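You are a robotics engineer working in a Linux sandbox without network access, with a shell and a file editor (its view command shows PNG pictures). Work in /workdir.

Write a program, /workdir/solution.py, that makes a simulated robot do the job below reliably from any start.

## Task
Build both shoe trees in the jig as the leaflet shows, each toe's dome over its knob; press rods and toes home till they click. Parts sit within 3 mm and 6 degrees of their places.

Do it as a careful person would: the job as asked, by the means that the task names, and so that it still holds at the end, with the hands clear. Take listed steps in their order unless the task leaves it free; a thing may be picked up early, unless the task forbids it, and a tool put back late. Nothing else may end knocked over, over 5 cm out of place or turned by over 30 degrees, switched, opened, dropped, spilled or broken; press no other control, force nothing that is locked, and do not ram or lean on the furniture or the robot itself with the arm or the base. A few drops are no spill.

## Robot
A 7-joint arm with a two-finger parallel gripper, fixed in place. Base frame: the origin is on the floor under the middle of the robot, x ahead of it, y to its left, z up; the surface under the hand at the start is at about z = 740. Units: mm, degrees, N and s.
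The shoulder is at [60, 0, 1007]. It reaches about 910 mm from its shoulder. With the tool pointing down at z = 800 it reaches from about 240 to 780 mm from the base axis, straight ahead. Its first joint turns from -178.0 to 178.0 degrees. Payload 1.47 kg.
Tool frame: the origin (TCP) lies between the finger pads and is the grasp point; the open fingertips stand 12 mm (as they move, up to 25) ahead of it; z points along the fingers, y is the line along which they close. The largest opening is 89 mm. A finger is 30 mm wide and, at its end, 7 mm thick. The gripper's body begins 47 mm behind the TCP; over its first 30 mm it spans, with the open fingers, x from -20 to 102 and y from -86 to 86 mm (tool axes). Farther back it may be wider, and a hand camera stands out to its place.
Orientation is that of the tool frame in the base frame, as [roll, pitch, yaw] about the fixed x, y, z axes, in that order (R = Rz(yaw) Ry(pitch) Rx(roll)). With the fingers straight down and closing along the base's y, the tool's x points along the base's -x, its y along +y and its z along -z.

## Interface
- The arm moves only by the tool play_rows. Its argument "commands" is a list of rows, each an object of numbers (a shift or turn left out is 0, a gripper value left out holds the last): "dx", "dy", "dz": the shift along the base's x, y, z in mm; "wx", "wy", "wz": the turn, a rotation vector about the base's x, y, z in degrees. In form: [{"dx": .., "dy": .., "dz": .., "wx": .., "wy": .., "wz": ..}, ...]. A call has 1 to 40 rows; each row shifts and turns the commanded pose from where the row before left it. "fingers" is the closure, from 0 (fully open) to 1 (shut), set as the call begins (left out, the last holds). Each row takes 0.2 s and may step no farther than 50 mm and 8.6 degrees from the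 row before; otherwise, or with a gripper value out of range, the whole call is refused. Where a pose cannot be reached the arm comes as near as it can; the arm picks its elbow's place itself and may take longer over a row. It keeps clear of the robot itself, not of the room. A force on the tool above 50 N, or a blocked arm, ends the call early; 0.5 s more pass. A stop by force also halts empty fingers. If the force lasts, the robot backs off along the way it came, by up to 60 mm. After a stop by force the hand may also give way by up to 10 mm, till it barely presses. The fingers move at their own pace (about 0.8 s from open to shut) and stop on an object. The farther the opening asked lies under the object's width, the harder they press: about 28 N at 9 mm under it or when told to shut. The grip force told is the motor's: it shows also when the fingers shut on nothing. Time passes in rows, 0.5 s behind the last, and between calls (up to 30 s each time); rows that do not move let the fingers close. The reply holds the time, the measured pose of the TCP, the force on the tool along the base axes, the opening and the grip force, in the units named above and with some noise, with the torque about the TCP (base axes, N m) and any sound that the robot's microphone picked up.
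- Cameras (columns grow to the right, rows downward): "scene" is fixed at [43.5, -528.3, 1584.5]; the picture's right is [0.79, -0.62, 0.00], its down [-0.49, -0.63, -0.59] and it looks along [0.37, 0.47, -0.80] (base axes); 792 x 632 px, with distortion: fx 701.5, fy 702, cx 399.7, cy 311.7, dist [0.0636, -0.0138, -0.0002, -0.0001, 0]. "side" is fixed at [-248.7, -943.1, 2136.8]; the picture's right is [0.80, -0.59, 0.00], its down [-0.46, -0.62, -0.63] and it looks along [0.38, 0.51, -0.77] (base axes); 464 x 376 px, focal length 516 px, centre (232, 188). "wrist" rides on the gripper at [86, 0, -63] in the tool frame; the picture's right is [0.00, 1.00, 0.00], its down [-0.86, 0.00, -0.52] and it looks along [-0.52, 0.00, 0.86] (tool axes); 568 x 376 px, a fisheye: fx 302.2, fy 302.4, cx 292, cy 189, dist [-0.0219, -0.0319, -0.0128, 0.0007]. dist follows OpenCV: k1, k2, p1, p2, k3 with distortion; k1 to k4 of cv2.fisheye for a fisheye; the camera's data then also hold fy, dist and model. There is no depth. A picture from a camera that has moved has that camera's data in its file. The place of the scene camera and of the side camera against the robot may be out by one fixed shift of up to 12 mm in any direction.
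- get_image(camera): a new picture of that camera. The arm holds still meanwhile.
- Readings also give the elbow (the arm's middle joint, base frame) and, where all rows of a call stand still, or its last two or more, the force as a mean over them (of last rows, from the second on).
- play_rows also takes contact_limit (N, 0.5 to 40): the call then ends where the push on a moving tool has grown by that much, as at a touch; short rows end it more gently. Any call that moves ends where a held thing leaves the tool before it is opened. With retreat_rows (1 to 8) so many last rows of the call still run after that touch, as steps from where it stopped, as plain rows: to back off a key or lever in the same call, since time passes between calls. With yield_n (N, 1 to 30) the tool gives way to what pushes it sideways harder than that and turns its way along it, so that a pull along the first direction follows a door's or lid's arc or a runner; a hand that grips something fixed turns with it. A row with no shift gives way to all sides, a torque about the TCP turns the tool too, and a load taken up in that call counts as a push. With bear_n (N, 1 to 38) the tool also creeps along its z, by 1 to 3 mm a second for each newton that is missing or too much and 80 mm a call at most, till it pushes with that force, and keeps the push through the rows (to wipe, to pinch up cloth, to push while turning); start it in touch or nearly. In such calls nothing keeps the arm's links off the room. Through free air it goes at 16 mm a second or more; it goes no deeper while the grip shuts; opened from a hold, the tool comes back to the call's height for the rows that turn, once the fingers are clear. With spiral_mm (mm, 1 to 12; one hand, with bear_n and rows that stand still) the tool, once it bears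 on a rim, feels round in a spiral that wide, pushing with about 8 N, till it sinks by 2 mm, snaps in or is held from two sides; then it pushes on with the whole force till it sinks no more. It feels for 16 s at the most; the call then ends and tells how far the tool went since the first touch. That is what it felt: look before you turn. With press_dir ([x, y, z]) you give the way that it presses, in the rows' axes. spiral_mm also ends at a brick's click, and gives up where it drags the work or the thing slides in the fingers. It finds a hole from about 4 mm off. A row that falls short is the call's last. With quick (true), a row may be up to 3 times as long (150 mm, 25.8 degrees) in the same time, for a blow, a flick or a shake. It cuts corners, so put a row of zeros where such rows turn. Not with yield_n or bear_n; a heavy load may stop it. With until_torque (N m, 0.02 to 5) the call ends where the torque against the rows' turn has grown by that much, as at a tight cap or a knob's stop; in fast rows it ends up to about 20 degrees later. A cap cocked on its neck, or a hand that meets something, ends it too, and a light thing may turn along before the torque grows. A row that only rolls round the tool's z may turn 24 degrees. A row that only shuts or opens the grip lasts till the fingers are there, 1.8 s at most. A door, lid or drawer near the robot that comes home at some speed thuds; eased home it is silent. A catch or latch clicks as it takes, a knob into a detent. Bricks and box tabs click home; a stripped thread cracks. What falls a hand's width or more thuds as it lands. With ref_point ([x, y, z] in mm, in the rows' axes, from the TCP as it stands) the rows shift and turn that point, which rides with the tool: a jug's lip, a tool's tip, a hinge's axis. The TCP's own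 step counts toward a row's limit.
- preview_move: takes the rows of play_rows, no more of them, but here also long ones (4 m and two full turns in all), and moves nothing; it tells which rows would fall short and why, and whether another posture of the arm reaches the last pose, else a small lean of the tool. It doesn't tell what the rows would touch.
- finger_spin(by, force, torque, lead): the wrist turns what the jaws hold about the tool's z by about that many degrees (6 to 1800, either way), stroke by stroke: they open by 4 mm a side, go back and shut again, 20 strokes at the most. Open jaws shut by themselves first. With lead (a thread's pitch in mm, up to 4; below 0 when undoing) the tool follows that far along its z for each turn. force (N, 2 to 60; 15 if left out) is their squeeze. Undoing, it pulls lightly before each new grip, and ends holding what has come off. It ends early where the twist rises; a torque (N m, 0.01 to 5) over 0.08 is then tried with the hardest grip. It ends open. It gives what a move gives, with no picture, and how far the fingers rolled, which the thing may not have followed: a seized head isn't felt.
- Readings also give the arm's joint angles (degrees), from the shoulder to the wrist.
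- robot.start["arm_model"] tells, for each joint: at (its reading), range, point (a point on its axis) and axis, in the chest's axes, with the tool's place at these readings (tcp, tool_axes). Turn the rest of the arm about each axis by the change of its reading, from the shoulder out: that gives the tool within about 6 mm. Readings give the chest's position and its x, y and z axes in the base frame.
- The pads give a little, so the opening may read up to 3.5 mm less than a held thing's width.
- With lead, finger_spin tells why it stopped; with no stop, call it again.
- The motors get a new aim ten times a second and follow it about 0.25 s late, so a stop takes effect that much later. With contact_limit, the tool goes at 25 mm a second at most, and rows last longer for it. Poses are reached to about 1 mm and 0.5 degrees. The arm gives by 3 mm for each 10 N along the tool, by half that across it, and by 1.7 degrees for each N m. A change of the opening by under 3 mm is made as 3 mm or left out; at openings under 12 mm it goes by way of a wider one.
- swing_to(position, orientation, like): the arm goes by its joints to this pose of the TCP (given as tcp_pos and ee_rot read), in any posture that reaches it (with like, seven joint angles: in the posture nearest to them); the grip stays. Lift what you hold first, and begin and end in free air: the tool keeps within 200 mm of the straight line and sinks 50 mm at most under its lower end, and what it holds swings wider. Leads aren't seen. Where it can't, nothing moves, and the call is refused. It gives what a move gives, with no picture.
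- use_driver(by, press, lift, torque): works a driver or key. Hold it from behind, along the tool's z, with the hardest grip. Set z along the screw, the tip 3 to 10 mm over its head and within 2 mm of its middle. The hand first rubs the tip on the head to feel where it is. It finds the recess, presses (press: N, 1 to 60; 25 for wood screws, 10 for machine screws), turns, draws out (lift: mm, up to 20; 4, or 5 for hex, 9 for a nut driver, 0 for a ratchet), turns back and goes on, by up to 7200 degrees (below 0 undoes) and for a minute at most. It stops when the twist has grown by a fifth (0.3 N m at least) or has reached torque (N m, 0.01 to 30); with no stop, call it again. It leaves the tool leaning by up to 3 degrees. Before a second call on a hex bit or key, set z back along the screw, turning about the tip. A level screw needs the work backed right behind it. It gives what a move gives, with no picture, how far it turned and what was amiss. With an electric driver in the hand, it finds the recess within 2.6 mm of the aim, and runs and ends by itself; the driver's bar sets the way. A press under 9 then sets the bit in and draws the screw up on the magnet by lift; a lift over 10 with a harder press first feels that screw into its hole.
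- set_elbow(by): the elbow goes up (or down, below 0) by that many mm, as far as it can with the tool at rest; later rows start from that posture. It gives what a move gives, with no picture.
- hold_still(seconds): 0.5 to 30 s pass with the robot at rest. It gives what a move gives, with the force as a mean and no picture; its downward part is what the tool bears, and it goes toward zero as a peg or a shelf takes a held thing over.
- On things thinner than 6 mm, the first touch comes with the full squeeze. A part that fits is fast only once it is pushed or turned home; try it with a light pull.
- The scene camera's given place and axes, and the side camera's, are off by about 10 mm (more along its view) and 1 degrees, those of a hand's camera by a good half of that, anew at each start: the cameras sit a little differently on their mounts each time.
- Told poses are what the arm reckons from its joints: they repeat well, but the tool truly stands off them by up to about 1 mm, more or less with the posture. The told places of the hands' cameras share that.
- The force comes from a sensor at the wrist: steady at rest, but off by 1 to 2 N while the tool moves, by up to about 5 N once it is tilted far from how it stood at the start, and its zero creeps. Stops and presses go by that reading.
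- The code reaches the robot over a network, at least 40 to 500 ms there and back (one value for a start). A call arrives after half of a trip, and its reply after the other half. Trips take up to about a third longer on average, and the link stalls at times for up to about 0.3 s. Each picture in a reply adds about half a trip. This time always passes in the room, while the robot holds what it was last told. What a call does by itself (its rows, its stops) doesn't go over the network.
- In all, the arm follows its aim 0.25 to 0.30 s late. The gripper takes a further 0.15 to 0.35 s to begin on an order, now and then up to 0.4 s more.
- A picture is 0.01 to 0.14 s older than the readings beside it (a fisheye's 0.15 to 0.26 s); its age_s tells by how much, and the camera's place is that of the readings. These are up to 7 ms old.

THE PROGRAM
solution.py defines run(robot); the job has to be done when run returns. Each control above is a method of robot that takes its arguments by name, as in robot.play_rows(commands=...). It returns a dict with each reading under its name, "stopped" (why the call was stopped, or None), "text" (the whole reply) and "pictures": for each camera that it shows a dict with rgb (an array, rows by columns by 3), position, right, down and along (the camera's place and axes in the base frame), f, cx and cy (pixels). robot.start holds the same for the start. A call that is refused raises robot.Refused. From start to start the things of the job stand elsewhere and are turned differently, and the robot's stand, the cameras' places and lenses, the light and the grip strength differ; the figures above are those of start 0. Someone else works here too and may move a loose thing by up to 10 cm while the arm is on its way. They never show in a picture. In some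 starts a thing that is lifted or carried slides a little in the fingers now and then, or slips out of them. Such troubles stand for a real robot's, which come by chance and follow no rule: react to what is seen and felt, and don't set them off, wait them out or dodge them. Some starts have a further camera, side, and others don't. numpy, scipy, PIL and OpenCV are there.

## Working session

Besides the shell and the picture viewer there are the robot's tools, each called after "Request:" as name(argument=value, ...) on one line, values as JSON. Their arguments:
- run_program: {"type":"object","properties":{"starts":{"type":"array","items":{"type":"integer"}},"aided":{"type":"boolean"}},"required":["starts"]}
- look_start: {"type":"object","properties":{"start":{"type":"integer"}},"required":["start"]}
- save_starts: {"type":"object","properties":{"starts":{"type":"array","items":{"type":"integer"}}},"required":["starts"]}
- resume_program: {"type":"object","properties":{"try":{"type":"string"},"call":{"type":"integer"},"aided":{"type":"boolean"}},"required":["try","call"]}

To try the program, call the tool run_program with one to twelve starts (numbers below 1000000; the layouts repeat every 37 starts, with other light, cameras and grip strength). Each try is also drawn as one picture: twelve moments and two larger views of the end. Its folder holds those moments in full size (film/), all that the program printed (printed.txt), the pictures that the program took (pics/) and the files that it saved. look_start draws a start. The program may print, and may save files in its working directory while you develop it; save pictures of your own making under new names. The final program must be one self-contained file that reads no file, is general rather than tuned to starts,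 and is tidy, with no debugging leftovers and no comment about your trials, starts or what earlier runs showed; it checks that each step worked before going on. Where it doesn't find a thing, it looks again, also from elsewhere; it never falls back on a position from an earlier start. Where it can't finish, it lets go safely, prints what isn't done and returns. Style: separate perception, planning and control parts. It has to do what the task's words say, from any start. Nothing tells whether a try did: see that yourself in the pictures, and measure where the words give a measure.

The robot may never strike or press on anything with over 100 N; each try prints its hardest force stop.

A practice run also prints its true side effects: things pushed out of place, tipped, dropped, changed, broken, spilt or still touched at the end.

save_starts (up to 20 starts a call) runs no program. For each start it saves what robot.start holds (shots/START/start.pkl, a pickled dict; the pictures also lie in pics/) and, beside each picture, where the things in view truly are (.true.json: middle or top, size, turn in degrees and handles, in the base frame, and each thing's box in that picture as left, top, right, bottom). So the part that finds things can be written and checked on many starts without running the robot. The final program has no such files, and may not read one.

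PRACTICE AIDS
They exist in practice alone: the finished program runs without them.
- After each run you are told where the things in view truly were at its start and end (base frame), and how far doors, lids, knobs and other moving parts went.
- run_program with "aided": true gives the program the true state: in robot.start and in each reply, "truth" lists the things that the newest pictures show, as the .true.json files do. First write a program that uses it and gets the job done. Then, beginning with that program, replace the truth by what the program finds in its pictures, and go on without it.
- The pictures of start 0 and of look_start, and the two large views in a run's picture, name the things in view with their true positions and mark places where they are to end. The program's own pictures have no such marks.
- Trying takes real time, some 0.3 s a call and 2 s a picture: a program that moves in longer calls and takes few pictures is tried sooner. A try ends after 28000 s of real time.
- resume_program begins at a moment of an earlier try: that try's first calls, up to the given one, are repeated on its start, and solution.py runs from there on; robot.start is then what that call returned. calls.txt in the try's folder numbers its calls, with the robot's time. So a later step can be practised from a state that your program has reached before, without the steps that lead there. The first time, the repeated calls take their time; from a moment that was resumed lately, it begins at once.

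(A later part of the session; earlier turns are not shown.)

```bash
cd /workdir && sed -n 291,560p src/d_plan.py; cat src/e_control.py
```

```text
    """Whether the gripper's body stays clear of the thing that it holds."""
    balls = body_balls(grip.opening)
    return (np.linalg.norm(apply(grip.pose, balls[:, :3])[:, None] - shape.points, axis=2) - balls[:, 3:]).min() > 3


def make_grips():
    all_round = range(-180, 180, 15)
    slight, strong, square = either_side(0, 10, 20), either_side(30, 45), either_side(90)
    heel = (grips_at((0, -4, -12), 0, slight + strong, 54, 72, 12)
            + grips_at((0, 9, -14), 90, slight + strong, 60.5, 78, 10, cost=1.5)
            + grips_at((0, -4, -32), 0, all_round, 54, 72, 10, cost=1.0, fits=False)
            + grips_at((0, 2.5, -42), 90, either_side(*range(60, 181, 15)), 46.5, 66, 10, cost=1.0, fits=False))
    for side in (-1, 1):
        heel += grips_at((-5.2 * side, 2.1, -40), 62 * side, either_side(*range(45, 136, 15)), 54.6, 72, 14, cost=1.5, fits=False)
    for grip in grips_at((0, 0, 0), 0, all_round, HEEL_HEIGHT, WIDE_OPEN, 5, cost=2.0, fits=False):
        grip.pose = shift(0, -1, -HEEL_HEIGHT / 2) @ turn(Y, 90) @ grip.pose
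        heel.append(grip)
    toe = (grips_at((0, -8, 76), 0, slight, 74, WIDE_OPEN, 10)
           + grips_at((0, -7, 60), 0, strong, 76, WIDE_OPEN, 10)
           + grips_at((0, -2, 84), 90, slight, 37, 60, 14, cost=2.0, fits=False)
           + grips_at((0, -7, 55), 0, range(-180, 180, 10), 77, WIDE_OPEN, 10, cost=0.5, fits=False)
           + grips_at((0, -5, 55), 0, either_side(40, 50, 60, 70), 77, WIDE_OPEN, 7, cost=1.5, aside=-6, fits=False)
           + grips_at((0, 1, 45), 90, either_side(45, 60, 75), 45, 66, 14, cost=1.5, fits=False))
    for roll in either_side(10, 17, 24, 30):
        rolled = grips_at((0, -7, 35), roll, either_side(*range(45, 136, 15)), 77, WIDE_OPEN, 9 + abs(roll) / 6, 1 + abs(roll) / 8, fits=False)
        toe += [grip for grip in rolled if grip.pose[1, 2] > 0]
    rod = grips_at((0, 0, 42), 0, slight + strong, 7, 20, 14, both_ways=False)
    for along, opening, cost in ((12, 20, 1.0), (12, 13, 2.0), (45, 13, 3.0)):
        rod += grips_at((0, 0, along), 0, [90], 7, opening, 2.1, cost, both_ways=False)
    for along in (55, 61):
        rod += grips_at((0, 0, along), 0, [90], 7, 14, 2.1, along / 15, fits=False, both_ways=False)
    for along, lean in itertools.product((-45, -25, 0, 25, 45), (-60, 60)):
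        rod += grips_at((0, 0, along), 0, [lean], 7, 16, 2.3, 3.0, aside=-13.7, fits=False, both_ways=False)
    spring = (grips_at((0, 0, 12), 0, slight + strong, 13.6, 26, 10, both_ways=False)
              + grips_at((0, 0, 5), 0, square, 13.6, 26, 4.5, cost=1.0, both_ways=False)
              + grips_at((0, 0, 3), 0, either_side(60), 13.6, 22, 4.6, cost=1.5, aside=-12.2, both_ways=False)
              + grips_at((0, 0, 3), 0, either_side(45), 13.6, 22, 3.9, cost=2.0, aside=-11.1, both_ways=False)
              + end_grips(SPRING_LENGTH, 4.5))
    ferrule = (grips_at((0, 0, 0), 0, [0], 16, 28, 4.3, both_ways=False)
               + grips_at((0, 0, 0), 0, square, 16, 28, 6, cost=1.5, both_ways=False)
               + end_grips(FERRULE_LENGTH, 5.5))
    for lean, aside, depth in ((10, 6, 2.8), (20, 8, 2.0), (45, 11, 2.2), (45, -10.3, 4.7), (60, -11.4, 5.5)):
        ferrule += grips_at((0, 0, 0), 0, either_side(lean), 16, 28 - 4 * (aside < 0), depth, lean / 40, aside, both_ways=False)
    return {shape: [grip for grip in grips if leaves_room(shape, grip)]
            for shape, grips in ((HEEL, heel), (TOE, toe), (ROD, rod), (SPRING, spring), (FERRULE, ferrule))}


GRIPS = make_grips()


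def alike_poses(shape, pose):
    """The poses in which a shape fills the same place."""
    if not shape.round:
        return pose[None]
    across = np.cross(pose[:3, 2], Z)
    if np.linalg.norm(across) > 0.5:
        pose = pose @ turn(Z, heading(across @ pose[:3, :3]))
    return np.array([pose @ turn(X, flip) @ turn(Z, spin) for flip in (0, 180) for spin in range(0, 360, 15)])


@dataclass
class Transfer:
    """The next move for a thing: the tool's pose that takes it, the grip, and whether that grip can build it in."""
    tool: np.ndarray
    grip: Grip
    final: bool
    cost: float


@dataclass
class Drag:
    """A pull along the table: the tool's pose to begin in, and the fingers' opening.

    The fingertips rake the thing along from behind, or else press on its top.
    """
    tool: np.ndarray
    opening: float
    pull: np.ndarray
    raking: bool


def rakes(thing, pull):
    """The ways to rake a thing along: the fingertips stand just behind it, and lower than its top."""
    back, opening = -unit(pull), 0 if thing.shape.round else 24
    faces, balls = ConvexHull(np.vstack(thing.solids)).equations, hand_balls(opening)
    level = max(TABLE_Z + 1.5, thing.top_over(thing.centre)[2] - (50 if thing.shape.round else 16))
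    for along, lean in itertools.product((0, -25, 25) if thing.shape is ROD else (0,), (0, 20, 35, 50, 60)):
        point = np.r_[(thing.centre + along * thing.pose[:3, 2])[:2], level]
        tool = moved(tool_down(heading(back), lean), point) @ shift(14, 0, -fingertip(opening))
        for gap in np.arange(6, 120, 1.5):
            outside = (apply(moved(tool, gap * back), balls[:, :3]) @ faces[:, :3].T + faces[:, 3]).max(1)
            if (outside - balls[:, 3]).min() > 3:
                yield Drag(moved(tool, gap * back), opening, pull - 6 * back, True)
                break


def presses(thing, pull):
    """The ways to take a thing along by pressing on its top, so far back that it does not tip; none if it would roll."""
    back, axis = -unit(pull), thing.pose[:3, 2]
    if thing.shape.round and abs(axis[2]) < 0.7 and abs(back @ axis) < 0.5:
        return
    behind_middle = min(1.3 * (thing.centre[2] - TABLE_Z), 0.5 * ((thing.solids[0] - thing.centre) @ back).max())
    for along in (0, -25, 25, -45, 45) if thing.shape is ROD else (0,):
        point = thing.top_over(thing.centre + along * axis + behind_middle * back)
        for yaw, (lean, aside) in itertools.product(range(0, 360, 15), ((0, 0), (0, 14), (20, 14), (35, 14), (50, 14), (60, 14))):
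            tool = moved(tool_down(heading(back) + yaw, lean), point) @ shift(aside, 0, -fingertip(0))
            yield Drag(tool, 0, pull, False)


class Planner:
    """Chooses grips, and places to put a thing down for a new grip, among the things as they stand."""

    def __init__(self, arm, obstacles, table, failed):
        """The last are poses of the tool that have not worked out, and are to be avoided."""
        self.arm, self.obstacles, self.table, self.failed = arm, obstacles, table, failed

    def tool_costs(self, tools, width, opening, rise):
        """What it costs to take or leave a thing with the tool at each pose; infinite where it cannot be done."""
        costs = np.full(len(tools), np.inf)
        fingers, body = np.vstack([finger_balls(width), finger_balls(opening)]), body_balls(opening)
        left = np.flatnonzero((tools[:, 2, 2] < 0.1) & (lowest(tools, fingers) > TABLE_Z + 0.9)
                              & (lowest(tools, body) > TABLE_Z + 8))
        joints = self.arm.solve(tools[left])
        postures = np.array([joints] + [self.arm.solve_near(stations, joints)
                                        for stations in (tools[left] @ shift(z=-BACK_OFF), shift(z=rise) @ tools[left])])
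        reached = np.all(np.abs(postures - joints) < 45, axis=(0, 2))
        left, postures = left[reached], postures[:, reached]
        strain = np.max([self.arm.strain(joints) for joints in postures], axis=0)
        room = np.min([self.obstacles.forearm_room(self.arm, joints) for joints in postures], axis=0)
        for way in ([tools[left] @ shift(z=-back) for back in np.linspace(0, BACK_OFF, 4)]
                    + [shift(z=up) @ tools[left] for up in (rise / 2, rise)]):
            room = np.minimum.reduce([room, self.obstacles.room(way, fingers), self.obstacles.room(way, body) - 3])
        tight = np.minimum(room, lowest(tools[left], body) - TABLE_Z - 5)
        costs[left] = np.where(room > 0.9, strain + np.interp(tight, (1, 2, 12), (4, 2, 0)) + (1 + tools[left, 2, 2]), np.inf)
        for tool in self.failed:
            turned_alike = np.abs((tools * tool)[:, :3, 1:3].sum(1)).min(1) > 0.88
            costs += 3 * (turned_alike & (np.linalg.norm((tools - tool)[:, :3, 3], axis=1) < 25))
        return costs

    def grip_costs(self, poses, grips, rise):
        """The same for a thing at each pose (rows) and each grip (columns)."""
        costs = np.empty((len(poses), len(grips)))
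        for size in {(grip.width, grip.opening) for grip in grips}:
            columns = [k for k, grip in enumerate(grips) if (grip.width, grip.opening) == size]
            tools = poses[:, None] @ np.array([grips[k].pose for k in columns])
            costs[:, columns] = self.tool_costs(tools.reshape(-1, 4, 4), *size, rise).reshape(len(poses), -1)
        return costs

    def free_spots(self, shape, near, count=8):
        """Open places on the table within easy reach, each with a cost for a long way there and for the table's edge."""
        grid = np.mgrid[-700:701:25, -700:701:25].reshape(2, -1).T
        spots = np.c_[grid + self.arm.shoulder[:2], np.full(len(grid), TABLE_Z + 10)]
        reach = np.linalg.norm(grid, axis=1)
        edge = np.array([inside_by(self.table, spot) for spot in spots])
        room = np.min([box_distance(spots, *box) for box in self.obstacles.boxes], axis=0)
        costs = (np.maximum(0, 200 - edge) / 45) ** 2 + np.linalg.norm((spots - near)[:, :2], axis=1) / 200
        merit = np.minimum(room, 140) - np.abs(reach - 520) / 4 - 15 * costs
        merit[(room < shape.radius + 10) | (edge < shape.radius + 15) | (reach < 330) | (reach > 700)] = -np.inf
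        chosen = []
        while len(chosen) < count and np.isfinite(merit.max()):
            chosen.append((spots[merit.argmax()], costs[merit.argmax()]))
            merit[np.linalg.norm(spots - chosen[-1][0], axis=1) < 70] = -np.inf
        return chosen

    def places(self, shape, near, rests, yaw_step):
        """Poses for a thing at the open places, and their costs."""
        ways = [(rest, yaw) for rest in rests for yaw in range(0, shape.turn_range(rest), yaw_step)]
        choices = list(itertools.product(self.free_spots(shape, near), ways))
        return ([shape.resting(rest, *spot[:2], yaw) for (spot, _), (rest, yaw) in choices],
                np.array([cost + shape.steady.get(rest, 10) for (_, cost), (rest, _) in choices]))

    def fitting_costs(self, shape, goal, rise):
        grips = GRIPS[shape]
        costs = self.grip_costs(alike_poses(shape, goal), grips, rise).min(0)
        return np.where([grip.fits for grip in grips], costs, np.inf)

    def stopovers(self, shape, near, fitting):
        """Poses to put a thing down in, the cost of finishing from each, and that of finishing with each grip."""
        poses, reaching = self.places(shape, near, shape.steady, 20)
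        if not poses:
            return poses, reaching, fitting
        alike = np.array([alike_poses(shape, pose) for pose in poses])
        costs = self.grip_costs(alike.reshape(-1, 4, 4), GRIPS[shape], 30).reshape(*alike.shape[:2], -1).min(1)
        own, holding = np.array([grip.cost for grip in GRIPS[shape]]), fitting
        for _ in range(3):
            standing = (costs + own + holding).min(1) + REGRASP_COST + reaching
            holding = np.minimum(fitting, (costs + standing[:, None]).min(0))
        return poses, standing, holding

    def transfer(self, thing, lift, goal, rise):
        """The best way to take up a thing that is to go to the goal; None if there is none."""
        grips, poses = GRIPS[thing.shape], alike_poses(thing.shape, thing.pose)
        taking = self.grip_costs(poses, grips, lift) + [grip.cost for grip in grips]
        fitting = holding = self.fitting_costs(thing.shape, goal, rise)
        if (taking + fitting).min() > taking.min() + REGRASP_COST:
            holding = np.minimum(self.stopovers(thing.shape, thing.centre, fitting)[2], LAST_RESORT)
        costs = taking + holding
        pose, grip = np.unravel_index(costs.argmin(), costs.shape)
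        if np.isinf(costs[pose, grip]):
            return None
        return Transfer(poses[pose] @ grips[grip].pose, grips[grip], holding[grip] == fitting[grip], costs[pose, grip])

    def leaving(self, shape, held, grip, poses, rise):
        """For a thing held at a pose in the tool frame: the cost of leaving it at each pose, and the tool's pose."""
        tools = np.array([alike_poses(shape, pose) for pose in poses]) @ inverse(held)
        costs = self.tool_costs(tools.reshape(-1, 4, 4), grip.width, grip.opening, rise).reshape(len(poses), -1)
        return costs.min(1), tools[np.arange(len(poses)), costs.argmin(1)]

    def setting_down(self, shape, held, grip, poses, costs):
        """The tool's pose that leaves a held thing at the best of the poses, which have their own costs; or None."""
        if not poses:
            return None
        efforts, tools = self.leaving(shape, held, grip, [moved(pose, 4 * Z) for pose in poses], 30)
        costs = efforts + np.minimum(costs, LAST_RESORT)
        return moved(tools[costs.argmin()], -4 * Z) if np.isfinite(costs.min()) else None

    def stopover(self, shape, held, grip, near, goal, rise):
        """The same where the thing is to be taken on to the goal with a new grip."""
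        return self.setting_down(shape, held, grip, *self.stopovers(shape, near, self.fitting_costs(shape, goal, rise))[:2])

    def parking(self, shape, held, grip, near):
        """The same where it only has to be got rid of."""
        return self.setting_down(shape, held, grip, *self.places(shape, near, shape.rests if shape.round else shape.steady, 30))

    def pressing(self, point, tool):
        """The pose, turned little from the tool's, in which the shut fingertips rest on a point; or None."""
        tools = np.array([moved(tool_down(yaw, lean), point) @ shift(z=-fingertip(0))
                          for yaw in range(0, 360, 15) for lean in (0, 8)])
        costs = self.tool_costs(tools, 0, 0, 20) + [np.linalg.norm(rotation_between(tool, other)) / 90 for other in tools]
        costs[1::2] += 2
        return tools[costs.argmin()] if np.isfinite(costs.min()) else None

    def pulls(self, thing):
        """The shifts along the table that bring a thing into the open and into easy reach, the best first."""
        shape, axis = thing.shape, thing.pose[:3, 2]
        yaws = heading(axis) + np.arange(0, 360, 90 if shape.round and abs(axis[2]) < 0.7 else 20)
        pulls = np.array([length * turn(Z, yaw)[:3, 0] for length in (30, 50, 80, 120) for yaw in yaws])
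        ways = np.array([[moved(thing.pose, share * pull) for share in (0, 0.25, 0.5, 0.75, 1)] for pull in pulls])
        room = self.obstacles.room(ways.reshape(-1, 4, 4), balls_of(shape, np.eye(4))).reshape(len(pulls), -1)
        costs = np.array([self.grip_costs(alike_poses(shape, way[-1])[::3], GRIPS[shape], 30).min() for way in ways])
        costs = np.minimum(costs, 12) + np.abs(np.linalg.norm(pulls, axis=1) - 50) / 60 - room[:, -1] / 10
        costs += [np.maximum(0, distance(thing.centre + pull, self.arm.shoulder) - 720) / 30 for pull in pulls]
        return [pulls[k] for k in np.argsort(costs)
                if room[k].min() >= min(room[k, 0] - 1, 3) and inside_by(self.table, thing.centre + pulls[k]) > 70]

    def drag_costs(self, drags):
        """What each of some drags costs, which all have the same opening and pull."""
        if not drags:
            return []
        tools, opening, pull = np.array([drag.tool for drag in drags]), drags[0].opening, drags[0].pull
        return list(sum(self.tool_costs(shift(*share * pull) @ tools, opening, opening, 20) for share in (0, 0.5, 1)))

    def dragging(self, thing):
        """The best way to pull a thing that cannot be gripped where it is into the open; None if there is none."""
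        for pull in self.pulls(thing):
            raking, pressing = list(rakes(thing, pull)), list(presses(thing, pull))
            costs = self.drag_costs(raking) + [cost + 6 for cost in self.drag_costs(pressing)]
            if np.isfinite(min(costs, default=np.inf)):
                return (raking + pressing)[np.argmin(costs)]
        return None


# ======================================================================================
# Control
# ======================================================================================

class Trouble(Exception):
    """A step did not go as planned, and may be tried again."""


class Stuck(Exception):
    """The job cannot go on."""


STILL = np.zeros(6)


def step_between(start, end):
    return np.r_[(end - start)[:3, 3], rotation_between(start, end)]


def stepped(pose, step):
    return moved(turned_about(pose, pose[:3, 3], step[3:]), step[:3])


class Hand:
    """Moves the robot, and keeps its latest readings and the pose that it was last sent to."""

    def __init__(self, robot):
        self.robot = robot
        self.mount_error = np.eye(4)
        self.clicks = 0
        self.gripped_at = None     # the opening at which a thing was gripped, for as long as it stays put
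        self._read(robot.start)

    def _read(self, reply, aim=None):
        """Takes in a reply. The aim is what the rows add up to, where that is known; readings in free air improve it."""
        self.reply, self.time = reply, reply['t']
        self.pose = frame(Rotation.from_euler('xyz', reply['ee_rot'], degrees=True).as_matrix(), reply['tcp_pos'])
        self.joints = np.array(reply['joint angles'])
        self.opening = reply['gripper_width']
        self.force = np.array(reply['ft_force'])
        self.clicks += 'snap' in str(reply.get('heard'))
        if self.gripped_at and ('left the tool' in str(reply.get('stopped')) or abs(self.opening - self.gripped_at) > 2.5):
            self.gripped_at = None
        if aim is None or distance(aim[:3, 3], self.pose[:3, 3]) > 15:
            self.aim, self._readings = self.pose, 1
        else:
            self.aim = aim
        return reply

    def rows(self, steps, **options):
        """Plays steps (shift and rotation vector each), in as many calls as it takes; tells why it stopped."""
        for first in range(0, len(steps), 40):
            batch = steps[first:first + 40]
            rows = [dict(zip(('dx', 'dy', 'dz', 'wx', 'wy', 'wz'), map(float, step))) for step in batch]
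            reply = self.robot.play_rows(commands=rows, **options)
            as_told = not reply['stopped'] and not {'bear_n', 'yield_n'} & set(options)
            self._read(reply, functools.reduce(stepped, batch, self.aim) if as_told else None)
            if reply['stopped']:
                break
        return self.reply['stopped']

    def follow(self, poses, stride=40.0, swing=7.5, **options):
        """Goes along closely spaced poses, easing in and out; the stride and the swing are a row's most."""
        poses = [self.aim, *poses]
        steps = [step_between(a, b) for a, b in zip(poses, poses[1:])]
        effort = np.cumsum([0] + [max(np.linalg.norm(s[:3]) / stride, np.linalg.norm(s[3:]) / swing) + 1e-6 for s in steps])
        pace = np.ones(int(np.ceil(effort[-1])) + 1)
        pace[[0, -1]] = 0.5
        stations = [self.aim]
        for at in np.cumsum(pace) / pace.sum() * effort[-1]:
            k = min(np.searchsorted(effort, at), len(steps)) - 1
            stations.append(stepped(poses[k], steps[k] * (at - effort[k]) / (effort[k + 1] - effort[k])))
        return self.rows([step_between(a, b) for a, b in zip(stations, stations[1:])] + [STILL], **options)

    def line(self, pose, stride=20.0, **options):
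        return self.follow([pose], stride, **options)

    def trust_reading(self):
        """After a move through free air, the measured pose tells of the aim, give or take the joints' play."""
        self._readings = min(self._readings + 1, 5) if distance(self.aim[:3, 3], self.pose[:3, 3]) < 1.8 else 1
        self.aim = stepped(self.aim, step_between(self.aim, self.pose) / self._readings)

    def feel(self, pose, stride, limit=4.0):
        """Goes straight to a pose, or as far as a touch; tells whether it was stopped."""
        return bool(self.line(pose, stride, contact_limit=limit))

    def press(self, force, depth):
        """Pushes straight down, till a click, the force or the depth, and eases off.

        The arm bends aside under load, so each step also takes the tool back to the line that it began on.
        """
        start, aim, clicks = self.pose, self.aim, self.clicks
        for _ in range(40):
            if self.clicks > clicks or self.force[2] > force or start[2, 3] - self.pose[2, 3] > depth:
                break
            step = 0.8 * step_between(self.pose, start)
            step[2] = -np.clip((force + 1 - self.force[2]) / 3, 0.5, 1.8)
            if self.rows([step]):
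                break
        self.line(moved(aim, (self.pose[2, 3] - start[2, 3]) * Z), 3)

    def set_opening(self, opening):
        self.gripped_at = None
        self.rows([STILL] * 3, fingers=float(np.clip(1 - opening / WIDE_OPEN, 0, 1)))

    def grip(self, width):
        """Shuts the fingers; tells whether they stop on something of this width."""
        self.set_opening(0)
        if -5 < self.opening - width < 3:
            self.gripped_at = self.opening
        return bool(self.gripped_at)

    def is_empty(self):
        """Whether fingers that were told to shut have nothing between them, once they have had the time."""
        if not self.gripped_at:
            self.rows([STILL] * 6)
        return self.opening < 2.5

    def swing(self, pose, joints):
        """Goes by the joints into a posture; tells whether the robot found a way there."""
        try:
            self._read(self.robot.swing_to(position=pose[:3, 3].tolist(), orientation=roll_pitch_yaw(pose), like=joints.tolist()))
        except self.robot.Refused:
            return False
        return not self.reply['stopped']

    def picture(self, camera='wrist'):
        data = self.robot.get_image(camera=camera)['pictures'][camera]
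        return Picture(data, self.pose, self.opening, self.mount_error) if camera == 'wrist' else Picture(data)
```

```bash
cd /workdir && sed -n 1,290p src/f_job.py
```

```text
# ======================================================================================
# The job
# ======================================================================================

@dataclass
class Part:
    """How a kind of part is built in."""
    shape: Shape
    count: int
    lift: float                # so far up it is clear of where it stood
    entry: float               # so far over its place it meets what it goes into
    slack: tuple               # how far it may shift along, and turn about, the tool's axes in the fingers
    top: tuple = None          # where it is pressed home, if it clicks


PARTS = {part.shape: part for part in (
    Part(HEEL, 2, 30, 34.5, (4, 1.5, 5, 2, 6, 3)),
    Part(ROD, 4, 35, 25.5, (0.3, 1, 0.3, 0.5, 0.3, 0.01), (0, 0, ROD_LENGTH / 2)),
    Part(SPRING, 4, 50, 83.5, (0.3, 1, 0.3, 0.5, 0.3, 0.01)),
    Part(FERRULE, 4, 25, 38.5, (0.3, 1, 0.3, 0.5, 0.3, 0.01)),
    Part(TOE, 2, 30, 26.5, (4, 1.5, 5, 2, 6, 3), (0, -9, 126)))}
HOVER = 12.0                   # a part is looked at from this far over its entry
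REACH = 950.0                  # nothing farther from the shoulder can be one of the job's things
PATIENCE = 900.0               # seconds for one part
SAG = 25.0                     # a part that has slipped may hang this much farther out of the fingers


@dataclass
class Load:
    """What the hand holds."""
    shape: Shape
    grip: Grip
    pose: np.ndarray           # in the tool frame


class Scout:
    """Takes the hand through free air, looks with its camera, and keeps track of what stands where."""

    def __init__(self, robot):
        self.hand = Hand(robot)
        self.arm = ArmModel(robot.start)
        self.router = Router(self.arm)
        self.things = [Thing(PEDESTAL, shift(*self.arm.shoulder), 'fixed')]
        self.table = self.jig = self.load = None
        self.failed, self.doubted = [], []

    def known(self, shape, *wheres):
        return [thing for thing in self.things if thing.shape is shape and (not wheres or thing.where in wheres)]

    def others(self, without=None):
        return [thing for thing in self.things if thing is not without]

    def missing(self, shape):
        count = PARTS[shape].count if shape in PARTS else 1
        return count - len(self.known(shape)) - (self.load is not None and self.load.shape is shape)

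    def planner(self, without=None):
        return Planner(self.arm, Obstacles(self.others(without)), self.table, self.failed)

    def straighten_arm(self):
        """Brings the elbow back on top, from where it has wandered."""
        joints = self.hand.joints
        if abs(joints[2]) > 12 or joints[0] > self.arm.high[0]:
            upright = self.arm.solve_near(self.hand.pose[None], [joints + joints[2] * np.eye(7)[0]])[0]
            if not np.isnan(upright[0]):
                self.hand.swing(self.hand.pose, upright)

    def travel(self, pose):
        """Goes to a pose through free air."""
        hand, load, balls, carried = self.hand, self.load, hand_balls(self.hand.opening), None
        if load:
            sags = (0,) if hand.gripped_at else (0, SAG)
            balls = np.vstack([balls] + [balls_of(load.shape, shift(z=sag) @ load.pose) for sag in sags])
            carried = apply(load.pose, load.shape.centre)
        else:
            self.straighten_arm()
        goal = self.arm.solve(pose[None])[0]
        way = None if np.isnan(goal[0]) else self.router.route(hand.joints, goal, Obstacles(self.things), balls, carried)
        if way is None:
            raise Trouble('there is no clear way')
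        stopped = hand.follow([*self.arm.forward(way[1:-1])[0], pose], 30.0 if load else 40.0)
        if not stopped and 2 < distance(hand.pose[:3, 3], pose[:3, 3]) < 15:
            hand.trust_reading()
            stopped = hand.feel(pose, 5)
        hand.trust_reading()
        if stopped or distance(hand.pose[:3, 3], pose[:3, 3]) > 4:
            raise Trouble('it slipped in the fingers' if load and not hand.gripped_at else 'the arm was held up on its way')

    def views(self, poses, count=None):
        """Pictures from so many of the poses as can be reached with room to spare."""
        pictures = []
        for pose in poses:
            if len(pictures) != count and Obstacles(self.things).room(pose[None], hand_balls(WIDE_OPEN))[0] > 15:
                with contextlib.suppress(Trouble):
                    self.travel(pose)
                    if self.hand.opening < WIDE_OPEN - 10:
                        self.hand.set_opening(WIDE_OPEN)
                    pictures.append(self.hand.picture())
        return pictures

    def views_of(self, point, range_, count):
        """Pictures of a point from several sides."""
        away = heading(point - self.arm.shoulder)
        angles = itertools.product((0, 60, -60, 120, -120), (15, 35, 50))
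        poses = {}
        for yaw, lean in angles:
            pose = looking_at(point, away + yaw, lean, range_)
            if yaw not in poses and not np.isnan(self.arm.solve(pose[None])[0, 0]):
                poses[yaw] = pose
        return self.views(poses.values(), count)

    def sweep(self, yaw, ahead):
        """Pictures of the whole table, along a line so far ahead of the jig."""
        away = heading(-self.jig.pose[:, 1])
        return self.views([looking_at(apply(self.jig.pose, (x, -ahead, 0)), away + yaw, 30, 440) for x in range(-400, 401, 200)])

    def start_posture(self, pose):
        """Goes from the posture that the arm came in to one with the elbow on top."""
        joints = self.hand.joints
        upright = np.array([[joints[0], 3, joints[2], 85, 0, 90, joints[6]],
                            [joints[0] + joints[2], 3, 0, 85, 0, 90, joints[6] / 2]])
        if not self.hand.swing(pose, self.arm.solve(pose[None])[0]):
            for posture, tool in zip(upright, self.arm.forward(upright)[0]):
                self.hand.swing(tool, posture)

    def sight_jig(self):
        """Roughly finds the jig, with the fixed cameras or else by looking all round; ends over it."""
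        def best_of(pictures):
            found = [find for find in map(find_jig, pictures) if find and find[1].support > 0.4]
            return max(found, key=lambda find: find[1].edges)[0] if found else None

        hand, shoulder = self.hand, self.arm.shoulder
        hand.line(moved(hand.pose, (1130 - hand.pose[2, 3]) * Z), 40)
        fixed = [camera for camera in hand.robot.start['pictures'] if camera != 'wrist']
        jig = best_of([Picture(hand.robot.start['pictures'][camera]) for camera in fixed])
        away = heading(hand.pose[:3, 3] - shoulder if jig is None else -jig[:, 1])
        spots = [(*apply(shift(*shoulder) @ turn(Z, away + yaw), (500, 0, 0))[:2], TABLE_Z) for yaw in (0, 45, -45, 90, -90)]
        self.start_posture(looking_at(spots[0] if jig is None else jig[:3, 3], away, 30, 440))
        for spot in spots:
            if jig is None:
                jig = best_of(self.views_of(np.array(spot), 440, 1) + [hand.picture(camera) for camera in fixed])
        if jig is None:
            raise Stuck('the jig was not found')
        self.jig = Thing(JIG, jig, 'fixed')

    def calibrate(self, pictures):
        self.hand.mount_error, self.jig.pose, fit = calibrate(pictures, self.jig.pose, self.hand.mount_error)
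        if fit.support < 0.5:
            raise Stuck('the jig was not made out')
        for picture in pictures:
            picture.correct(self.hand.mount_error)

    def survey(self):
        """Finds everything on the table, and how the hand's camera sits."""
        self.sight_jig()
        self.things.append(self.jig)
        wide = self.sweep(0, 0)
        self.calibrate(wide)
        self.table = find_table(wide)
        if self.table is None:
            raise Stuck('the table was not made out')
        self.take_stock(wide)
        self.find_missing()
        away = heading(-self.jig.pose[:, 1])
        close = self.views([looking_at(apply(self.jig.pose, 25 * Z), away + yaw, lean, 240)
                            for yaw, lean in ((-125, 0), (-65, 10), (0, 30), (0, 0), (65, 10), (125, 0))])
        self.calibrate(wide + close)
        for thing in self.things:
            if thing.where == 'loose' and self.confirm(thing, wide + close, support=0.75) is False:
                self.forget(thing)
        self.take_stock(wide + close)
        self.find_missing()

    def confirm(self, thing, pictures, spreads=None, reaches=(8, 4, 2), edges=12, support=0.55):
        """Improves a thing's pose by the pictures; tells whether it is there, or None if too few of its edges show."""
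        views = [picture for picture in pictures if picture.has_view_of(thing.centre)]
        if not views:
            return None
        shape, others = thing.shape, self.others(thing)
        pose, fit = refine(views, shape, thing.pose, spreads or shape.freedom(thing.pose), reaches, others)
        if not spreads and fit.support < 0.85:
            anew = refine(views, shape, shape.settled(thing.pose), shape.freedom(thing.pose), (14, *reaches), others)
            pose, fit = anew if anew[1].support > fit.support else (pose, fit)
        if fit.sought < edges:
            return None
        if fit.support < support:
            return False
        for other in self.things:
            if thing.shape is RACK and other.where == 'racked':
                other.pose = pose @ inverse(thing.pose) @ other.pose
        thing.pose = pose
        return True

    def forget(self, thing):
        self.things = [other for other in self.others(thing) if thing.shape is not RACK or other.where != 'racked']

    def doubt(self, thing):
        """Forgets a thing that a close look does not show; the next search passes over what looks like it there."""
        self.forget(thing)
        self.doubted.append(thing)
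        raise Trouble('it is not where it was')

    def take_in(self, found):
        for thing in found:
            doubted = any(other.shape is thing.shape and distance(other.centre, thing.centre) < 6 for other in self.doubted)
            new = not any(overlap(thing, other) for other in self.known(thing.shape))
            if self.missing(thing.shape) and new and not doubted and distance(thing.centre, self.arm.shoulder) < REACH:
                self.things.append(thing)

    def take_stock(self, pictures):
        """Adds the missing things that the pictures show; gives the loose parts among them."""
        before = list(self.things)
        leaflet = find_leaflet(pictures, self.jig.pose) if self.missing(LEAFLET) else None
        if leaflet is not None:
            self.things.append(Thing(LEAFLET, leaflet, 'fixed'))
        new_rack = find_rack(pictures, self.things[1:], self.table) if self.missing(RACK) else None
        if new_rack:
            self.things.append(new_rack)
        racks = self.known(RACK)
        for rack, shape in itertools.product(racks, filter(self.missing, (ROD, SPRING))):
            likely = sorted(racked(shape, rack.pose), key=lambda thing: -presence(pictures, thing))
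            self.take_in(thing for thing in likely if new_rack or self.is_seen(thing, pictures))
        for shapes in ([HEEL, TOE], [FERRULE]) + ([ROD], [SPRING]) * len(racks):
            if any(map(self.missing, shapes)):
                supports = [*racks, self.jig] if shapes[0].round and self.known(HEEL, 'built in') else []
                self.take_in(find_things(pictures, shapes, self.things[1:], self.table, supports))
        return [thing for thing in self.things if thing not in before and thing.where == 'loose' and thing.shape in PARTS]

    def is_seen(self, thing, pictures, support=0.62):
        """Whether the pictures show both the colour and the edges of a thing where it may be."""
        spreads = (1, 1, 2, 0.5, 0.5, 0.01 if thing.shape.round else 2)
        return presence(pictures, thing) > 0.15 and bool(self.confirm(thing, pictures, spreads, (5, 3, 2), support=support))

    def look_closer(self, thing, lenient):
        """Checks a new find from close by, and replaces it by what shows there."""
        close = self.views_of(thing.centre, 170 + thing.shape.radius, 3)
        if len(close) < 2:
            return
        self.forget(thing)
        for other in self.take_stock(close):
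            if distance(other.centre, thing.centre) > 60:
                self.forget(other)
        if all(distance(other.centre, thing.centre) > 60 for other in self.known(thing.shape, 'loose', 'racked')):
            kept = self.missing(thing.shape) and (lenient or self.is_seen(thing, close, 0.75))
            (self.things if kept else self.doubted).append(thing)

    def search(self, pictures, lenient):
        """Forgets the loose things that the pictures show to be gone, and takes in the missing ones that they show."""
        for thing in self.things:
            if thing.where == 'loose' and self.confirm(thing, pictures) is False:
                self.forget(thing)
        for _ in range(3):
            for thing in self.take_stock(pictures):
                self.look_closer(thing, lenient)

    def find_missing(self, near=None):
        """Looks again, first near a point and then all over the table, till nothing is missing."""
        looks = [functools.partial(self.sweep, yaw, ahead) for yaw, ahead in ((0, 60), (45, -60), (-45, 0))]
        if near is not None:
            looks.insert(0, functools.partial(self.views_of, np.r_[near[:2], TABLE_Z], 300, 2))
        for look in looks:
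            if any(map(self.missing, (LEAFLET, RACK, *PARTS))):
                if look is looks[-1]:
                    self.doubted.clear()
                self.search(look(), look is looks[-1])


class Handler(Scout):
    """Takes things up and puts them down."""

    def load_pose(self):
        return self.hand.pose @ self.load.pose

    def inspect(self):
        """Sees how the load sits in the fingers; gives the picture, with the load blanked out."""
        hand, load = self.hand, self.load
        picture = hand.picture()
        near, far = (refine([picture], load.shape, self.load_pose(), PARTS[load.shape].slack, reaches, axes=hand.pose)
                     for reaches in ((4, 2), (14, 8, 4, 2)))
        pose, fit = far if far[1].support > max(0.7, near[1].support + 0.05) else near
        if fit.support > 0.6:
            load.pose = inverse(hand.pose) @ pose
        elif load.grip.fits and not load.shape.round:
            hand.gripped_at = None
        if not hand.gripped_at:
            raise Trouble('it slipped in the fingers')
        picture.clear[picture.covered(Thing(load.shape, self.load_pose()).solids, 4)] = 0
        return picture
```

```bash
cd /workdir && sed -n 291,570p src/f_job.py
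```

```text
    def approach(self, thing, transfer):
        """Goes near a thing and looks at it; gives the tool's pose for the grip, or None if the plan is out of date."""
        before = thing.pose
        self.hand.set_opening(transfer.grip.opening)
        self.travel(transfer.tool @ shift(z=-BACK_OFF))
        pictures = [self.hand.picture()]
        for rack in self.known(RACK) * (thing.where == 'racked'):
            if self.confirm(rack, pictures) is False:
                self.forget(rack)
                raise Trouble('the rack is not where it was')
        if not self.confirm(thing, pictures, (1.5, 1.5, 0.3, 0.3, 0.3, 0.01) if thing.where == 'racked' else None):
            self.doubt(thing)
        tool = thing.pose @ inverse(before) @ transfer.tool
        change = step_between(transfer.tool, tool)
        return tool if np.linalg.norm(change[:3]) < 5 and np.linalg.norm(change[3:]) < 9 else None

    def take(self, thing, tool, grip):
        """Closes in on a thing, grips it and lifts it clear; failing that, leaves it where it was."""
        hand = self.hand
        hand.line(tool @ shift(z=10 - BACK_OFF))
        hand.trust_reading()
        if hand.feel(tool @ shift(z=-5), 5, 6) or hand.feel(tool, 1.5):
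            hand.line(moved(hand.aim, 0.5 * Z))
        self.forget(thing)
        gripping, in_hand = hand.aim, inverse(hand.pose) @ thing.pose
        seen = Thing(thing.shape, thing.pose)
        there = (self.confirm(seen, [hand.picture()], (2, 2, 0.3, 0.3, 0.3, 2), (6, 3, 2)) is not False
                 and distance(seen.centre, thing.centre) < 3 and distance(hand.pose[:3, 3], tool[:3, 3]) < 3.5)
        if there and hand.grip(grip.width):
            hand.line(moved(gripping, PARTS[thing.shape].lift * Z), 10)
            if hand.gripped_at:
                self.load = Load(thing.shape, grip, in_hand)
                self.inspect()
                return
            if not hand.is_empty():
                hand.feel(gripping, 1.5)
        hand.set_opening(grip.opening)
        hand.line(hand.aim @ shift(z=-BACK_OFF))
        if thing.where == 'racked':
            self.things.append(thing)
        raise Trouble('it did not stay between the fingers' if there else 'it was not between the fingers')

    def release(self, where):
        """Lets the load go where it is and backs away."""
        thing = Thing(self.load.shape, self.load_pose(), where)
        self.hand.set_opening(self.load.grip.opening)
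        self.load = None
        self.things.append(thing)
        self.hand.line(self.hand.aim @ shift(z=-BACK_OFF))
        return thing

    def put_down(self, tool):
        """Sets the load on the table, where it would be with the tool at this pose."""
        hand, place = self.hand, tool @ self.load.pose
        leeway = 0 if hand.gripped_at else SAG
        self.travel(moved(tool, (30 + leeway) * Z))
        if hand.gripped_at:
            self.inspect()
        tool = place @ inverse(self.load.pose)
        if not hand.feel(moved(tool, 6 * Z), 5, 5):
            hand.feel(moved(tool, -8 * Z), 1)
        if hand.gripped_at and hand.pose[2, 3] > tool[2, 3] + 10:
            self.failed.append(tool)
            raise Trouble('something is in the way on the table')
        sure = hand.gripped_at
        thing = self.release('loose')
        thing.pose = thing.shape.settled(thing.pose)
        if not sure:
            self.forget(thing)
            self.find_missing(thing.centre)

    def put_away(self):
        """Lets go of the load on a free part of the table."""
        tool = self.planner().parking(self.load.shape, self.load.pose, self.load.grip, self.hand.pose[:3, 3])
        if tool is None:
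            raise Trouble('there is no place to put it down')
        self.put_down(tool)

    def drag(self, thing):
        """Pulls a thing that cannot be gripped into the open, with the fingertips."""
        if not self.confirm(thing, self.views_of(thing.centre, 220, 2)):
            self.doubt(thing)
        hand, plan = self.hand, self.planner(thing).dragging(thing)
        if plan is None:
            self.forget(thing)
            raise Trouble('the hand cannot get at it')
        self.failed.append(plan.tool)
        hand.set_opening(plan.opening)
        self.travel(moved(plan.tool, 30 * Z))
        if plan.raking:
            hand.feel(moved(plan.tool, -3 * Z), 1.5)
            hand.line(moved(hand.aim, 2 * Z))
            hand.feel(moved(hand.aim, plan.pull), 4, 8)
            hand.line(moved(hand.aim, -4 * unit(plan.pull)), 4)
        elif hand.feel(moved(plan.tool, -12 * Z), 1.2):
            hand.line(moved(hand.aim, -3.5 * Z), 1)
            hand.feel(moved(hand.aim, plan.pull), 4, 15)
        hand.line(moved(hand.aim, 30 * Z), 10)
        hand.trust_reading()
        self.forget(thing)
        self.find_missing(thing.centre + plan.pull / 2)

    def fetch(self, shape, goal):
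        """Ends with a part of this shape in the hand, gripped so that it can go to the goal."""
        lift, rise = PARTS[shape].lift, PARTS[shape].entry + HOVER
        for _ in range(8):
            if not self.known(shape, 'loose', 'racked'):
                self.find_missing()
            things = self.known(shape, 'loose', 'racked')
            if not things:
                raise Stuck(f'no more {shape.name}s are to be found')
            plans = [(plan, thing) for thing in things if (plan := self.planner(thing).transfer(thing, lift, goal, rise))]
            if not plans:
                self.drag(min(things, key=lambda thing: distance(thing.centre, self.arm.shoulder)))
                continue
            transfer, thing = min(plans, key=lambda plan: plan[0].cost)
            self.failed.append(transfer.tool)        # till it has worked
            tool = self.approach(thing, transfer)
            if tool is not None:
                self.take(thing, tool, transfer.grip)
            self.failed.pop()
            if tool is None:
                continue
            if transfer.final:
                return
            tool = self.planner().stopover(shape, self.load.pose, transfer.grip, thing.centre, goal, rise)
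            if tool is None:
                raise Trouble('there is no place to put it down for a new grip')
            self.put_down(tool)
        raise Trouble('no fit grip was reached')


class Builder(Handler):
    """Builds parts in, one at a time."""

    def insert(self, base, place):
        """Lowers the load into its place, given in the frame of what it goes into, till it touches bottom."""
        hand, load = self.hand, self.load
        entry = PARTS[load.shape].entry
        costs, tools = self.planner().leaving(load.shape, load.pose, load.grip, [base.pose @ place], entry + HOVER)
        if np.isinf(costs[0]) or not load.grip.fits:
            self.put_away()
            raise Trouble('it cannot be built in as it is gripped')
        place = inverse(base.pose) @ tools[0] @ load.pose
        closing = unit(tools[0, :3, 1] * (1, 1, 0))

        def tool_at(height, along=0, across=0):
            return moved(base.pose @ place @ inverse(load.pose), height * Z + along * np.cross(closing, Z) + across * closing)

        self.travel(tool_at(entry + HOVER))
        for aside in SEARCH:
            picture = self.inspect()
            if load.shape is not TOE:
                self.confirm(base, [picture], (2, 2, 0.2, 0.1, 0.1, 2), (5, 3, 2), edges=55)
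            hand.line(tool_at(entry + HOVER - 3, *aside), 5)
            hand.trust_reading()
            if not hand.feel(tool_at(entry - 9, *aside), 1.2) and not hand.feel(tool_at(7, *aside), 4):
                hand.feel(tool_at(-6, *aside), 1.2)
            if (self.load_pose() - base.pose @ place)[2, 3] < entry - 7 or hand.is_empty():
                return
            hand.line(tool_at(entry + HOVER), 5)
        hand.gripped_at = None
        raise Trouble('it did not go in')

    def stands(self, thing):
        """Whether a thing is seen at its pose; failing that from here, it is looked at from other sides."""
        return (self.is_seen(thing, [self.hand.picture()])
                or any(self.is_seen(thing, [picture]) for picture in self.views_of(thing.centre, 190, 3)))

    def press_home(self, thing):
        """Presses on a part's top with the shut fingertips."""
        hand = self.hand
        tool = self.planner(thing).pressing(apply(thing.pose, PARTS[thing.shape].top), hand.pose)
        if tool is None:
            raise Trouble('its top is out of reach')
        hand.set_opening(0)
        self.travel(moved(tool, 25 * Z))
        if hand.feel(moved(tool, 8 * Z), 4) or hand.feel(moved(tool, -4 * Z), 1.2):
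            hand.press(40, hand.pose[2, 3] - tool[2, 3] + 2)
        hand.line(moved(tool, 50 * Z), 10)

    def build_in(self, shape, base, place):
        """Gets a part into its place, whatever goes wrong on the way."""
        hand, part = self.hand, PARTS[shape]
        thing, clicks, troubled, deadline = None, hand.clicks, False, hand.time + PATIENCE
        for _ in range(12):
            if hand.time > deadline:
                break
            try:
                if troubled:
                    thing = self.recover(shape, base.pose @ place) or thing
                if thing is None:
                    if not self.load:
                        self.fetch(shape, base.pose @ place)
                    clicks = hand.clicks
                    self.insert(base, place)
                    if part.top and hand.gripped_at:
                        hand.press(16, (self.load_pose() - base.pose @ place)[2, 3] + 5)
                    thing = self.release('built in')
                    thing.pose = base.pose @ place
                if not self.stands(thing):
                    self.forget(thing)
                    thing = None
                    raise Trouble('it is not seen in its place')
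                if part.top and hand.clicks == clicks:
                    self.press_home(thing)
                    if hand.clicks == clicks:
                        raise Trouble('it did not click')
                return
            except Trouble as trouble:
                print(f'Trouble with a {shape.name}: {trouble}.')
                troubled = True
        raise Stuck(f'a {shape.name} could not be built in')

    def recover(self, shape, goal):
        """Comes clear after a mishap, puts down what has slipped in the fingers, and finds what has gone astray.

        Gives the part, if it has dropped into its own place.
        """
        hand = self.hand
        near = hand.pose[:3, 3]
        if self.load and hand.is_empty():
            self.load = None
        hand.feel(moved(hand.aim, 30 * Z), 5, 10)
        if self.load and not hand.gripped_at:
            self.put_away()
        if self.missing(shape) and not self.load and distance(near[:2], goal[:2, 3]) < 130:
            thing = Thing(shape, goal, 'built in')
            self.things.append(thing)
            if self.stands(thing):
                return thing
            self.forget(thing)
        if not self.load:
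            self.find_missing(near)
        return None

    def withdraw(self):
        """Lets go of what is held, and takes the hand well clear of the work."""
        if self.load and self.hand.is_empty():
            self.load = None
        for _ in range(3):
            with contextlib.suppress(Trouble):
                if self.load:
                    self.put_away()
                self.travel(looking_at(apply(self.jig.pose, 100 * Z), heading(-self.jig.pose[:, 1]), 40, 380))
                return self.hand.set_opening(WIDE_OPEN)


# Where to try in turn for a part's place: offsets along the pads, where a part can slide, and across them.
SEARCH = [(0, 0), (0, 0), (2, 0), (-2, 0), (4, 0), (-4, 0), (0, 2), (0, -2), (6, 0), (-6, 0), (8, 0), (-8, 0),
          (2.5, 2), (-2.5, -2), (2.5, -2), (-2.5, 2)]


def run(robot):
    builder = Builder(robot)
    stages = {'heels': (HEEL, 0), 'rods': (ROD, 29.0), 'springs': (SPRING, SPRING_LENGTH / 2),
              'ferrules': (FERRULE, SPRING_LENGTH + FERRULE_LENGTH / 2), 'toes': (TOE, SPRING_LENGTH + FERRULE_LENGTH)}
    undone = list(stages)
    try:
        builder.survey()
        for name, (shape, height) in stages.items():
            if shape is HEEL:
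                places = [(builder.jig, shift(x, 0, PLATE_HEIGHT + HEEL_HEIGHT)) for x in (-SOCKET_X, SOCKET_X)]
            else:
                sides = (-HOLE_X, HOLE_X) if shape.round else (0,)
                places = [(heel, shift(x, 0, height)) for heel in builder.known(HEEL, 'built in') for x in sides]
            for base, place in places:
                builder.build_in(shape, base, place)
            undone.remove(name)
        if not all(map(builder.stands, builder.known(TOE, 'built in'))):
            undone.append('toes')
            raise Stuck('a toe is no longer seen in its place')
    except (Stuck, robot.Refused) as trouble:
        print(f'Stopped, as {trouble}. Not done: the {", ".join(undone)}.')
    else:
        print('Both shoe trees are built.')
    if builder.jig:
        builder.withdraw()
```

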